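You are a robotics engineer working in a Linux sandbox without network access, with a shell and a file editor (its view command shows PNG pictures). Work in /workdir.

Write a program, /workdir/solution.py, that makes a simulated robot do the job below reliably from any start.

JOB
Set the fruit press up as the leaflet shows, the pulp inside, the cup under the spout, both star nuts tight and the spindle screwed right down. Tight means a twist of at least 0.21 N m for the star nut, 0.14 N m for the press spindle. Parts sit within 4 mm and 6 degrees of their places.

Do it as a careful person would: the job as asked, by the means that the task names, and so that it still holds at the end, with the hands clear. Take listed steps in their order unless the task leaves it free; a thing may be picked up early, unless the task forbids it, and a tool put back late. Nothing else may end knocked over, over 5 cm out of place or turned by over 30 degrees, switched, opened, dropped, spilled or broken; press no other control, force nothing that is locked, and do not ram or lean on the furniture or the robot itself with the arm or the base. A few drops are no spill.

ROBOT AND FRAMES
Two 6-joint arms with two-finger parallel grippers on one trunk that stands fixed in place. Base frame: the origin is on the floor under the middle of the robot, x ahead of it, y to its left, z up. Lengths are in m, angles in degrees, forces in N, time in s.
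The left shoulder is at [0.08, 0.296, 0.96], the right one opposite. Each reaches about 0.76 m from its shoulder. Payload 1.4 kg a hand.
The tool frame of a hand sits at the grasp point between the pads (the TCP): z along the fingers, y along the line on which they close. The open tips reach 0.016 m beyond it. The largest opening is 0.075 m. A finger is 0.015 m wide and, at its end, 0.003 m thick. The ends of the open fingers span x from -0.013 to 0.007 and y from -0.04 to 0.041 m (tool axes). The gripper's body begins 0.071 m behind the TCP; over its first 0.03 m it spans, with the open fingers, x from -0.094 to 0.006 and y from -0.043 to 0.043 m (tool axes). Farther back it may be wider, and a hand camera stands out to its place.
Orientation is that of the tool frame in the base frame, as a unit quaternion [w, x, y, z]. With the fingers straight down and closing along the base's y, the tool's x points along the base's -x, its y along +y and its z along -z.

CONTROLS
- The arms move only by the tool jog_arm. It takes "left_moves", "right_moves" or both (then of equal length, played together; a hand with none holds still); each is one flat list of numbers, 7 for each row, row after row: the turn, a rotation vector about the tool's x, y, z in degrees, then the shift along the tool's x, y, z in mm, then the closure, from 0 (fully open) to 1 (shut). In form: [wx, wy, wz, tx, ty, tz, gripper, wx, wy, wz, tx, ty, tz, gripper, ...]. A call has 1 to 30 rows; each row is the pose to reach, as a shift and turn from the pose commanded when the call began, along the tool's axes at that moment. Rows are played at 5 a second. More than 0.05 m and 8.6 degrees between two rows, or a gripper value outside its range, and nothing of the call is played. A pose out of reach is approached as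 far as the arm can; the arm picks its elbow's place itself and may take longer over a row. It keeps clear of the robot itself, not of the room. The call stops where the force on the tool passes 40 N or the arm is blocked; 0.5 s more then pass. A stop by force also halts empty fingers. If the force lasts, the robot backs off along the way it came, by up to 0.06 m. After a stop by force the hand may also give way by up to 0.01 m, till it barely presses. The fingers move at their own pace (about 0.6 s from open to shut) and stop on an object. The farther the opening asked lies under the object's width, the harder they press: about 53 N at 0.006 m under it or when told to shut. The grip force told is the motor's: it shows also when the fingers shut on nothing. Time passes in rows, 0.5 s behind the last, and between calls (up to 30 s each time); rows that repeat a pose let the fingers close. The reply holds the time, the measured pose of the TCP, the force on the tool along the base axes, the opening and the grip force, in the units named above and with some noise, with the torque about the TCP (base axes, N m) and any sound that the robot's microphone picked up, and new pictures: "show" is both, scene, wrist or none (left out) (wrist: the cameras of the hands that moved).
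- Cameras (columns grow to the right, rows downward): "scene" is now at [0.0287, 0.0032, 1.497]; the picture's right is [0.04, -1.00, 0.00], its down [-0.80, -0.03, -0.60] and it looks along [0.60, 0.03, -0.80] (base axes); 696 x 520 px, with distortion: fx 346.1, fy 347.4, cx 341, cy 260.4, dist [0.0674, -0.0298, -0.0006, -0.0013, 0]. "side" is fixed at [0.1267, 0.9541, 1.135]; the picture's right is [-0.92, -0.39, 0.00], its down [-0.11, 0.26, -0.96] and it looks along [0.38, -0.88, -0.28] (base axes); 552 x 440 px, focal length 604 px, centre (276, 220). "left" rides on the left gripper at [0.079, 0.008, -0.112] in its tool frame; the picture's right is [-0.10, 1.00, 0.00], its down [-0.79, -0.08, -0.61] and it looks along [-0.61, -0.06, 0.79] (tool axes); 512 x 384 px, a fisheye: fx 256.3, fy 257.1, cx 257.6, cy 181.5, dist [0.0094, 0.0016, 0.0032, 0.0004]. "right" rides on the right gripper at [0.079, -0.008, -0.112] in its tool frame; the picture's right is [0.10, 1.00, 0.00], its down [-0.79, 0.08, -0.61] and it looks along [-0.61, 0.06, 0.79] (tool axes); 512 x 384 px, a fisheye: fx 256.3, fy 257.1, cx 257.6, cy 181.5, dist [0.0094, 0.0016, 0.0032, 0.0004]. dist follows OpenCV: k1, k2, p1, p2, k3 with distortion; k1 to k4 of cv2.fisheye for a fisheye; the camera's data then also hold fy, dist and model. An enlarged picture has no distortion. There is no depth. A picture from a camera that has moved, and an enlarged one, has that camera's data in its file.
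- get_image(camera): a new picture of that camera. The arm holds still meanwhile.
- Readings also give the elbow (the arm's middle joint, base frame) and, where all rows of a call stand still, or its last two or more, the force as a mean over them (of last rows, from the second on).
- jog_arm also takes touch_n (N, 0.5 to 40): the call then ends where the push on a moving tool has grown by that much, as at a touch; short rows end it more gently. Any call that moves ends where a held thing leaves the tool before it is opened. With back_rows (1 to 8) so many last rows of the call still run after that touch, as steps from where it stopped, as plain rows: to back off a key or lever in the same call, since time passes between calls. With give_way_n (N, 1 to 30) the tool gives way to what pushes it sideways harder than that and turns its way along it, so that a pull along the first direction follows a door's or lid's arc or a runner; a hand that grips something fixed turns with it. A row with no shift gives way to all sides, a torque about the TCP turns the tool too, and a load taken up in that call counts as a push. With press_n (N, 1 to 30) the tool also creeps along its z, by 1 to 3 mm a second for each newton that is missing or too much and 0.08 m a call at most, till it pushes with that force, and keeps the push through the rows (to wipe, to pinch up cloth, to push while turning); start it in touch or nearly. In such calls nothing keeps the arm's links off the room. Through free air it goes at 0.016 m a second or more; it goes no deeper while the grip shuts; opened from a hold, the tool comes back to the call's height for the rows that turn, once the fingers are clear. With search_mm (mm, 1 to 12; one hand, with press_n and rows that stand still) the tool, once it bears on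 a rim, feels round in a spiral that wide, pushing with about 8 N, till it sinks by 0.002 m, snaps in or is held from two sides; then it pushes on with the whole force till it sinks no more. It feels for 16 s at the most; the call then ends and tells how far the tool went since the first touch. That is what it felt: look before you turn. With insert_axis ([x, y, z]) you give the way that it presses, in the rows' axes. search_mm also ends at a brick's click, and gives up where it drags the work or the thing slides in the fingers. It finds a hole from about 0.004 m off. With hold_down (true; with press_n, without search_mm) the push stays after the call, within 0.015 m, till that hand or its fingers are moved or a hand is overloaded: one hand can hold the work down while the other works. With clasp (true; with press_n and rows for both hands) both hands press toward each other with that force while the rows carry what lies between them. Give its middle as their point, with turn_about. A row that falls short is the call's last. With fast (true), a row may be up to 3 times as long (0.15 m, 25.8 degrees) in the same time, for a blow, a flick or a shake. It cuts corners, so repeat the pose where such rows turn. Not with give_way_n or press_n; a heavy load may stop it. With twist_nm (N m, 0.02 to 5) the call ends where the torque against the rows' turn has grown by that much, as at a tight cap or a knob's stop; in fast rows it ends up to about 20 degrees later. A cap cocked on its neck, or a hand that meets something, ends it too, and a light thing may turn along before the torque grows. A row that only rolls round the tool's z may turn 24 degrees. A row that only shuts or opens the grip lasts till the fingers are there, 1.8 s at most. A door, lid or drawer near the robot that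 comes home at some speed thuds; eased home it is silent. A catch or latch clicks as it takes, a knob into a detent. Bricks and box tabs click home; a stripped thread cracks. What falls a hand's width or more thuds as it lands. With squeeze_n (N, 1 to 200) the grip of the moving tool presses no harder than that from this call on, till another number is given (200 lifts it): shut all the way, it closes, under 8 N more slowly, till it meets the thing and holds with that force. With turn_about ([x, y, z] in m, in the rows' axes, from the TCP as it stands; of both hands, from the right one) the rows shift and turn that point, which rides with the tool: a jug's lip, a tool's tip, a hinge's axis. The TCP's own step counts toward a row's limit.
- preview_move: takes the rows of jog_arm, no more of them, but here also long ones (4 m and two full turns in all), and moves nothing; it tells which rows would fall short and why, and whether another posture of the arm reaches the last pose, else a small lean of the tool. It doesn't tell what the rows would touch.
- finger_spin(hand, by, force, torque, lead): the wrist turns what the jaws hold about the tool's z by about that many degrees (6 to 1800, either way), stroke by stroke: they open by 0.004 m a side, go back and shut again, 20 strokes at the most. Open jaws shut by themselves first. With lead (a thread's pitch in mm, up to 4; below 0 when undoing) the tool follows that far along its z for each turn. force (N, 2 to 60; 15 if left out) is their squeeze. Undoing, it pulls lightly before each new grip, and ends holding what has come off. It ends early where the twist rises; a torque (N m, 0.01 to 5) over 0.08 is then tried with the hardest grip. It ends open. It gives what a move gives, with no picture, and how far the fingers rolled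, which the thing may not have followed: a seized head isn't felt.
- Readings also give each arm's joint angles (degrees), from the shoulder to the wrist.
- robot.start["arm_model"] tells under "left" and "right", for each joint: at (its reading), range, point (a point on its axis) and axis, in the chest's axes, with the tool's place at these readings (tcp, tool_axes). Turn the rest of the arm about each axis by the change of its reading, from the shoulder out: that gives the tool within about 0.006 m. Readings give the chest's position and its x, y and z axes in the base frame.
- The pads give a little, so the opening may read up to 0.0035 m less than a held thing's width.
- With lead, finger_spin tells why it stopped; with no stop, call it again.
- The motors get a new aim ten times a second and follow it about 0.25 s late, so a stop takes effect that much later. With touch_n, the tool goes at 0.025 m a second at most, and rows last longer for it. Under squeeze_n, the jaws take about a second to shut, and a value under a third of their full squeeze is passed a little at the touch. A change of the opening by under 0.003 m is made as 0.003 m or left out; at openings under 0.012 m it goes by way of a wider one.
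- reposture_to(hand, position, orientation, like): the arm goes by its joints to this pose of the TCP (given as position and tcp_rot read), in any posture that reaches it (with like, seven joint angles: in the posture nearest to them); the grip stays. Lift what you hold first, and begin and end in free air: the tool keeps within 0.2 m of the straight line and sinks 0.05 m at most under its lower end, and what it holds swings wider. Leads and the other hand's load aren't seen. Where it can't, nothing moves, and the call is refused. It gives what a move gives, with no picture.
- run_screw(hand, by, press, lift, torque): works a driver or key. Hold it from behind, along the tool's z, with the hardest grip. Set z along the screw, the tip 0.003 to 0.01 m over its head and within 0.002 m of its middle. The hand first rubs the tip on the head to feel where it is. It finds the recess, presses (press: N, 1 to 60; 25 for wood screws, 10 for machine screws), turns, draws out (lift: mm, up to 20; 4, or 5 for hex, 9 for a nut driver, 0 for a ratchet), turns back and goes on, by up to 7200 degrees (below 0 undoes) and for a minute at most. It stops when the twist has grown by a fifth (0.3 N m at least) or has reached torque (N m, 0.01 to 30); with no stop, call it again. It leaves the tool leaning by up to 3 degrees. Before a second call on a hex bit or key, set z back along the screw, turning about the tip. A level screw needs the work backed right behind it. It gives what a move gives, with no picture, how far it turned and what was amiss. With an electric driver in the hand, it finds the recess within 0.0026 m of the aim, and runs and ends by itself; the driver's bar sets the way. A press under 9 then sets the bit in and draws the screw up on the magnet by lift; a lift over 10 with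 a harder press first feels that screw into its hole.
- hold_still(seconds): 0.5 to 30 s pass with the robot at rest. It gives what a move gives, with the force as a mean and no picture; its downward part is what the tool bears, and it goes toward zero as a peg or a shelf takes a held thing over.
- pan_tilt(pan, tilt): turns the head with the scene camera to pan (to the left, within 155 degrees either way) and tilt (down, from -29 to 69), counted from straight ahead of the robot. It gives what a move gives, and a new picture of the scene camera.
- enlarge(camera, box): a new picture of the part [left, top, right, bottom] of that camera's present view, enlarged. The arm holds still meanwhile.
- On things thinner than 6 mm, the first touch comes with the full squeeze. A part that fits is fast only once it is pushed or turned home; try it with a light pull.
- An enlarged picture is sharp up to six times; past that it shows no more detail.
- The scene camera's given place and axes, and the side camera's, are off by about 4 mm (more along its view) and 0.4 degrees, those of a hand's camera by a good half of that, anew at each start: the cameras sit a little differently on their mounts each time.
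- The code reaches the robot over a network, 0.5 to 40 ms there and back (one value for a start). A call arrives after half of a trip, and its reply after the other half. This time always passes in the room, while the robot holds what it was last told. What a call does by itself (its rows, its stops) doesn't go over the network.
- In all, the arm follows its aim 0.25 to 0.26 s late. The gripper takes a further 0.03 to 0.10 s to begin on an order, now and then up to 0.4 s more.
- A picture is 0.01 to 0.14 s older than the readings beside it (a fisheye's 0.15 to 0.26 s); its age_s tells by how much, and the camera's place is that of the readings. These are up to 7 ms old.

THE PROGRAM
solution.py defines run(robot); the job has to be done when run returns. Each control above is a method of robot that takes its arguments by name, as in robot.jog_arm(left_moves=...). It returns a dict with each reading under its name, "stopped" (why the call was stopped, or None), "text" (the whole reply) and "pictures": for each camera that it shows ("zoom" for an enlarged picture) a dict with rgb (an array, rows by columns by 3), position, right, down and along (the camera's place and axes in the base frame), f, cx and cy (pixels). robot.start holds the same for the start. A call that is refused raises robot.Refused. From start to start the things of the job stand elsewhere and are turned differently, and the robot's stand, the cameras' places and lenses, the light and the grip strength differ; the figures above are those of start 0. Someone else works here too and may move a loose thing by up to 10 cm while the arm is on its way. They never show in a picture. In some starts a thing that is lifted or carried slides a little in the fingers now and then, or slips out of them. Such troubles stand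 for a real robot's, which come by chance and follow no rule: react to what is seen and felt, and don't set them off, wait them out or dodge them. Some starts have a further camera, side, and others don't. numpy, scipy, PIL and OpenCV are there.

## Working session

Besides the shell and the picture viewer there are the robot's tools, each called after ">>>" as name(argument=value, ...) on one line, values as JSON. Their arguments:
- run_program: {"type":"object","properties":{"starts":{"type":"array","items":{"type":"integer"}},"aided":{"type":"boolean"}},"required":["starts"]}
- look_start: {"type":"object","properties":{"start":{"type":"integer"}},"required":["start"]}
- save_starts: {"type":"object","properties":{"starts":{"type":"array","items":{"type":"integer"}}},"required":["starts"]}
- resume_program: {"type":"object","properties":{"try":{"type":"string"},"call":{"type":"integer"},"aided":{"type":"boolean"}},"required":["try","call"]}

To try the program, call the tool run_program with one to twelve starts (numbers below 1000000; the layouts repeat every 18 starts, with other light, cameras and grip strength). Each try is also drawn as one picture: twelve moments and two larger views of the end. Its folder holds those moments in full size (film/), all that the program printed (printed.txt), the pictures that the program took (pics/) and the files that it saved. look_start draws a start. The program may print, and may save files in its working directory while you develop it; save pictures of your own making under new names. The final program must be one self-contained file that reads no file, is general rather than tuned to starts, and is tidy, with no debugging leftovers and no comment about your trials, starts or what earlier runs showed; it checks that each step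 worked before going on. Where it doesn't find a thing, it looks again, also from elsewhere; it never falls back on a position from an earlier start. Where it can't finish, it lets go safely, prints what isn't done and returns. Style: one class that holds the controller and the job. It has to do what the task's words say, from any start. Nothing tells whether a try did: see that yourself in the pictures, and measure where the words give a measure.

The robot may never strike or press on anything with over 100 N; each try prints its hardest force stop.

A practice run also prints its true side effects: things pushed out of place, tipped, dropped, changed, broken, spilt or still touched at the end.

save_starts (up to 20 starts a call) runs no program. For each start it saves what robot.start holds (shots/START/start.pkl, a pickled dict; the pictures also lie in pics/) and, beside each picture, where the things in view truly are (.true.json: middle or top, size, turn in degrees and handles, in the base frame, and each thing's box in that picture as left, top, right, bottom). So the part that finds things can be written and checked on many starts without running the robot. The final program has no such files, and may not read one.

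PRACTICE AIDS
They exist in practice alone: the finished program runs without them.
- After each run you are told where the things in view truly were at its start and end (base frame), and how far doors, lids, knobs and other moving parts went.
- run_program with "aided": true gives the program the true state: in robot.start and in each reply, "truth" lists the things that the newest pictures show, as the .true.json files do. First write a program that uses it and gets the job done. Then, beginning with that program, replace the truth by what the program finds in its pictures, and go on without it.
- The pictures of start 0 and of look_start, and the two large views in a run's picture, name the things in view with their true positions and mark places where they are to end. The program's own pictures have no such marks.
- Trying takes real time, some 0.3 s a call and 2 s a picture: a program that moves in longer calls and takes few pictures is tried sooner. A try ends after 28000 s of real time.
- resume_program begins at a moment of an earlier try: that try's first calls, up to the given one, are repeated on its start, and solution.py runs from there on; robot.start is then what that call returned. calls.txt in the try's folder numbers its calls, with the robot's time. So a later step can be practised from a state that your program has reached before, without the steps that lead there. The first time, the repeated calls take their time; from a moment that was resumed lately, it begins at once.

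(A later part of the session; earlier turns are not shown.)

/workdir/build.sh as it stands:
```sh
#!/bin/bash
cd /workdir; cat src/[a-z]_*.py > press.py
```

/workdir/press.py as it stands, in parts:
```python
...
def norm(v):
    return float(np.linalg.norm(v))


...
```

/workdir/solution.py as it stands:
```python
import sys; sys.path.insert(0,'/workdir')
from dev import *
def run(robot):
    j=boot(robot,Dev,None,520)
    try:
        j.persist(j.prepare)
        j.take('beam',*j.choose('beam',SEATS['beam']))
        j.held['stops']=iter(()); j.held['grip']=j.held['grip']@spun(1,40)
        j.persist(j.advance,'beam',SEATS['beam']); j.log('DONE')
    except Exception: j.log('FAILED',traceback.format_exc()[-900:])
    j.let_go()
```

```bash
cd /workdir; ./build.sh; cp press.py solution.py; cp -r src old/src_053; python -c "import solution"; grep -nE "^(import|from) |open\(|/workdir" solution.py; diff <(cat old/src_050/[a-z]_*.py) solution.py; python - <<'E'
import numpy as np,cv2,glob
D={82:((450,-51,-99),(480,-57),(479,-56),(479,-56),(477,-56),(479,-56)),86:((475,-100,-90),(505,-101),(505,-100),(505,-99),(503,-100),(504,-100)),
91:((461,-3,178),(459,-33),(460,-32),(460,-34),(458,-33),(460,-33)),94:((377,113,-91),(408,113),(409,114),(407,113),(405,113),(407,113)),
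96:((406,-53,-89),(436,-53),(437,-53),(436,-53),(434,-53),(436,-53)),97:((480,-100,-89),(510,-101),(509,-98),(509,-100),(507,-100),(509,-100)),
98:((437,13,-89),(467,14),(465,14),(466,14),(465,13),(467,14)),101:((428,-152,-90),(459,-153),(456,-153),(458,-152),(456,-152),(458,-153)),
103:((379,-143,-94),(408,-145),(407,-147),(408,-145),(408,-146),(408,-145)),106:((519,-85,-88),(548,-84),(550,-82),(549,-84),(547,-84),(548,-84)),
107:((436,-61,-94),(465,-63),(464,-63),(467,-63),(465,-63),(466,-64))}
ims=[]
for k,(b,*p) in D.items():
    a=np.radians(b[2]+90); ax=np.array(b[:2])+29.7*np.array([np.cos(a),np.sin(a)])
    print(k,' '.join(f'{n} {np.linalg.norm(np.array(q)-ax):.1f}' for n,q in zip(('strainer','pulp','hoop','plate','beam'),p)))
    im=cv2.imread(sorted(glob.glob(f'runs/050_start{k}/film/*'))[-1]); r=im.astype(int); m=((r[...,2]>1.8*r[...,1])&(r[...,2]>1.8*r[...,0])&(r[...,2]>90)).astype(np.uint8); m[330:]=0
    n,l,st,c=cv2.connectedComponentsWithStats(cv2.dilate(m,np.ones((5,5)))); i=1+st[1:,4].argmax(); x,y=c[i].astype(int)
    t=cv2.resize(im[y-75:y+55,x-65:x+65],(390,390),interpolation=cv2.INTER_CUBIC); cv2.putText(t,str(k),(3,18),0,.7,(0,0,255),2); ims.append(t)
ims.append(0*ims[0]); cv2.imwrite('tmp/m.png',np.vstack([np.hstack(ims[k:k+4]) for k in (0,4,8)]))
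E
```

```text
6:import functools
7:import itertools
8:import math
10:import cv2
11:import numpy as np
12:from scipy.spatial.transform import Rotation
547a548,549
> # Tilted farther along the beam, the hand would have the beam's end right before its camera.
> BEAM_TILTS = range(-24, 49, 6)
554c556
<     "beam": (grips((0, 0, 10.5), [0], TILTS, 30, 46) + [g for x in (25, -25) for g in grips((x, 0, 10.5), [0], TILTS, 30, 46, 0.3)]
---
>     "beam": ([g for x, cost in ((0, 0.0), (25, 0.3), (-25, 0.3)) for g in grips((x, 0, 10.5), [0], BEAM_TILTS, 30, 46, cost)]
1747c1749
<                      "wobble": np.array(grip["wobble"]), "grip": held_at, "share": 0.0,
---
>                      "wobble": np.array(grip["wobble"]), "grip": held_at, "share": 0.0, "origin": (self.place[name], self.tool(h)),
1913a1916,1923
>     def put_back(self):
>         """Lowers the held thing to where it was taken from, which levels one that has tipped, and lets it go."""
>         h, (T, goal) = self.held["hand"], self.held["origin"]
>         heights = self.joints_at(h, [self.above(goal, mm) for mm in (100, 70, HOVER)])
>         self.go(h, heights[np.argmax(self.room_in_joints(h, heights).clip(max=4))])
>         self.glide(h, goal, 4, free=False)
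>         self.release(T)
> 
1915c1925
<         """Brings the held thing to the stop that it was taken for; when that has failed twice, to a free spot."""
---
>         """Brings the held thing to the stop that it was taken for; when that has failed twice, to a free spot, or else back."""
1922c1932,1933
<             raise RuntimeError(f"there is no room to put the {name} down")
---
>             self.put_back()
>             self.lose(name, "had to be put back")
2170,2171c2181
<             self.held["stops"] = itertools.chain(*(self.spots(self.held["name"], leaning) for leaning in (False, True)))
<             self.put_down()
---
>             self.put_back()
82 strainer 1.5 pulp 0.5 hoop 0.5 plate 2.4 beam 0.5
86 strainer 1.0 pulp 0.3 hoop 1.0 plate 1.7 beam 0.7
91 strainer 1.0 pulp 0.7 hoop 1.3 plate 2.0 beam 0.3
94 strainer 1.4 pulp 2.8 hoop 0.6 plate 1.8 beam 0.6
96 strainer 0.6 pulp 1.4 hoop 0.6 plate 1.8 beam 0.6
97 strainer 1.5 pulp 1.6 hoop 0.9 plate 2.7 beam 0.9
98 strainer 0.6 pulp 1.8 hoop 0.8 plate 1.8 beam 0.6
101 strainer 1.6 pulp 2.0 hoop 0.3 plate 1.7 beam 1.0
103 strainer 0.6 pulp 2.5 hoop 0.6 plate 1.1 beam 0.6
106 strainer 0.7 pulp 2.4 hoop 0.3 plate 1.7 beam 0.7
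107 strainer 0.6 pulp 1.6 hoop 1.4 plate 0.6 beam 1.0
```

View /workdir/tmp/m.png

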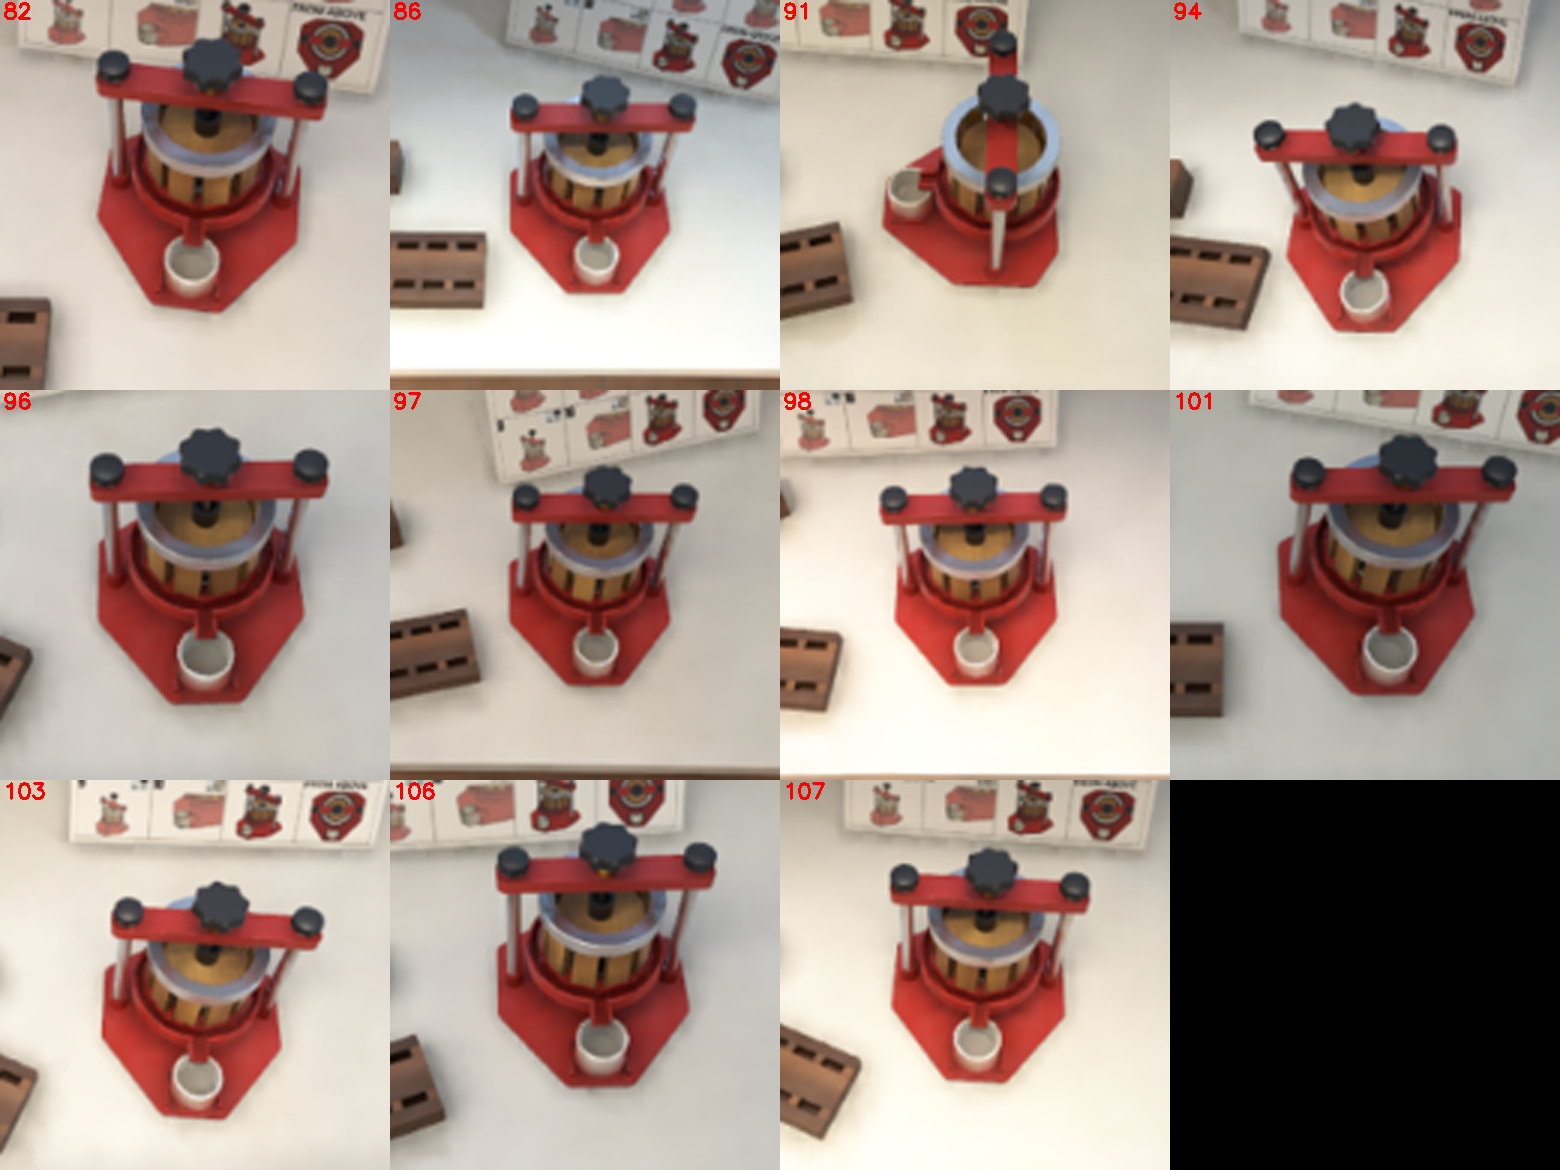

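>>> run_program(starts=[113,121])

```text
start 113: the program ran to its end; ended at 2728 s after 1435 calls; force stops 0; side effects: none; picture: runs/053_start113/film.png
truly, at the start (base frame, m): press base middle [0.418, -0.101, 0.838], turned -90.0 degrees; oak stave middle [0.331, 0.21, 0.791], turned -89.0 degrees; oak stave middle [0.332, 0.174, 0.791], turned -89.0 degrees; oak stave middle [0.333, 0.138, 0.791], turned -89.0 degrees; oak stave middle [0.333, 0.102, 0.791], turned -89.0 degrees; oak stave middle [0.334, 0.066, 0.791], turned -89.0 degrees; oak stave middle [0.383, 0.211, 0.791], turned -89.0 degrees; oak stave middle [0.384, 0.175, 0.791], turned -89.0 degrees; oak stave middle [0.385, 0.139, 0.791], turned -89.0 degrees; oak stave middle [0.385, 0.103, 0.791], turned -89.0 degrees; oak stave middle [0.386, 0.067, 0.791], turned -89.0 degrees; strainer dish middle [0.416, -0.397, 0.749], turned 171.0 degrees; apple pulp parcel middle [0.536, 0.064, 0.767], turned 50.0 degrees; top hoop middle [0.554, -0.293, 0.748], turned -93.0 degrees; pressing plate middle [0.415, -0.277, 0.757], turned -100.0 degrees; cross beam middle [0.273, -0.313, 0.752], turned -88.0 degrees
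truly, at the end (base frame, m): press base middle [0.418, -0.1, 0.838], turned -91.0 degrees; oak stave middle [0.496, -0.086, 0.837], turned -73.0 degrees; oak stave middle [0.479, -0.061, 0.837], turned -37.0 degrees; oak stave middle [0.448, -0.151, 0.837], turned -1.0 degrees; oak stave middle [0.449, -0.05, 0.837], turned -2.0 degrees; oak stave middle [0.496, -0.117, 0.837], turned -109.0 degrees; oak stave middle [0.4, -0.116, 0.837], turned -73.0 degrees; oak stave middle [0.4, -0.085, 0.837], turned -109.0 degrees; oak stave middle [0.419, -0.06, 0.837], turned -146.0 degrees; oak stave middle [0.418, -0.141, 0.837], turned 143.0 degrees; oak stave middle [0.478, -0.142, 0.837], turned -145.0 degrees; strainer dish middle [0.448, -0.102, 0.801], turned -162.0 degrees; apple pulp parcel middle [0.449, -0.103, 0.823], turned 35.0 degrees; top hoop middle [0.448, -0.102, 0.878], turned -79.0 degrees; pressing plate middle [0.447, -0.101, 0.867], turned -106.0 degrees; cross beam middle [0.449, -0.101, 0.92], turned 89.0 degrees
Trying again: there is no clear way for the arm.
Trying again: the stave9 has caught on something.
The press is set up.

start 121: the program ran to its end; ended at 2362 s after 1176 calls; force stops 0; side effects: none; picture: runs/053_start121/film.png
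truly, at the start (base frame, m): press base middle [0.379, -0.143, 0.838], turned -94.0 degrees; oak stave middle [0.325, 0.216, 0.791], turned -114.0 degrees; oak stave middle [0.31, 0.183, 0.791], turned -114.0 degrees; oak stave middle [0.296, 0.15, 0.791], turned -114.0 degrees; oak stave middle [0.281, 0.118, 0.791], turned -114.0 degrees; oak stave middle [0.266, 0.085, 0.791], turned -114.0 degrees; oak stave middle [0.373, 0.195, 0.791], turned -114.0 degrees; oak stave middle [0.358, 0.162, 0.791], turned -114.0 degrees; oak stave middle [0.343, 0.129, 0.791], turned -114.0 degrees; oak stave middle [0.328, 0.096, 0.791], turned -114.0 degrees; oak stave middle [0.314, 0.063, 0.791], turned -114.0 degrees; strainer dish middle [0.346, -0.46, 0.749], turned -90.0 degrees; apple pulp parcel middle [0.55, -0.168, 0.767], turned 39.0 degrees; top hoop middle [0.517, -0.385, 0.748], turned -106.0 degrees; pressing plate middle [0.358, -0.328, 0.757], turned -88.0 degrees; cross beam middle [0.244, -0.462, 0.752], turned -101.0 degrees
truly, at the end (base frame, m): press base middle [0.379, -0.143, 0.838], turned -94.0 degrees; oak stave middle [0.362, -0.125, 0.837], turned -112.0 degrees; oak stave middle [0.376, -0.184, 0.837], turned 140.0 degrees; oak stave middle [0.456, -0.164, 0.837], turned -112.0 degrees; oak stave middle [0.458, -0.133, 0.837], turned -76.0 degrees; oak stave middle [0.413, -0.094, 0.837], turned 175.0 degrees; oak stave middle [0.359, -0.157, 0.837], turned 104.0 degrees; oak stave middle [0.382, -0.102, 0.837], turned -148.0 degrees; oak stave middle [0.435, -0.188, 0.837], turned -148.0 degrees; oak stave middle [0.442, -0.107, 0.837], turned 140.0 degrees; oak stave middle [0.405, -0.195, 0.837], turned 176.0 degrees; strainer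 dish middle [0.409, -0.145, 0.801], turned -51.0 degrees; apple pulp parcel middle [0.409, -0.145, 0.823], turned 26.0 degrees; top hoop middle [0.408, -0.145, 0.878], turned -97.0 degrees; pressing plate middle [0.407, -0.145, 0.867], turned -136.0 degrees; cross beam middle [0.409, -0.145, 0.92], turned 85.0 degrees
Trying again: the parcel slipped out of the fingers.
Trying again: the parcel is not where it was.
Trying again: the plate slipped out of the fingers.
The press is set up.
```

```bash
cd /workdir; cmp solution.py runs/053_start113/solution.py && echo "solution.py is the file that was run"; python - <<'E'
import cv2,glob,numpy as np
ims=[cv2.resize(cv2.imread(sorted(glob.glob(f'runs/053_start{k}/film/*'))[-1])[130:330,270:530],(780,600),interpolation=cv2.INTER_CUBIC) for k in (113,121)]
cv2.imwrite('tmp/m.png',np.hstack(ims))
E
```

```text
solution.py is the file that was run
```

View /workdir/tmp/m.png

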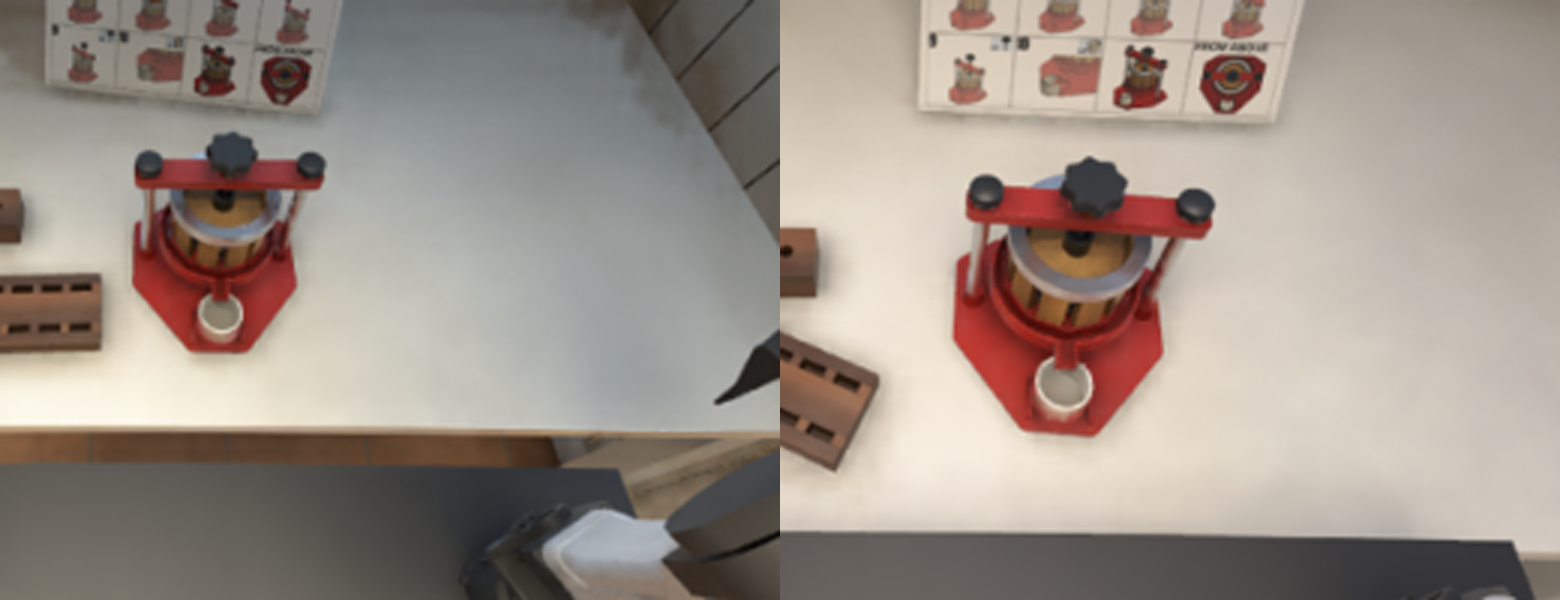

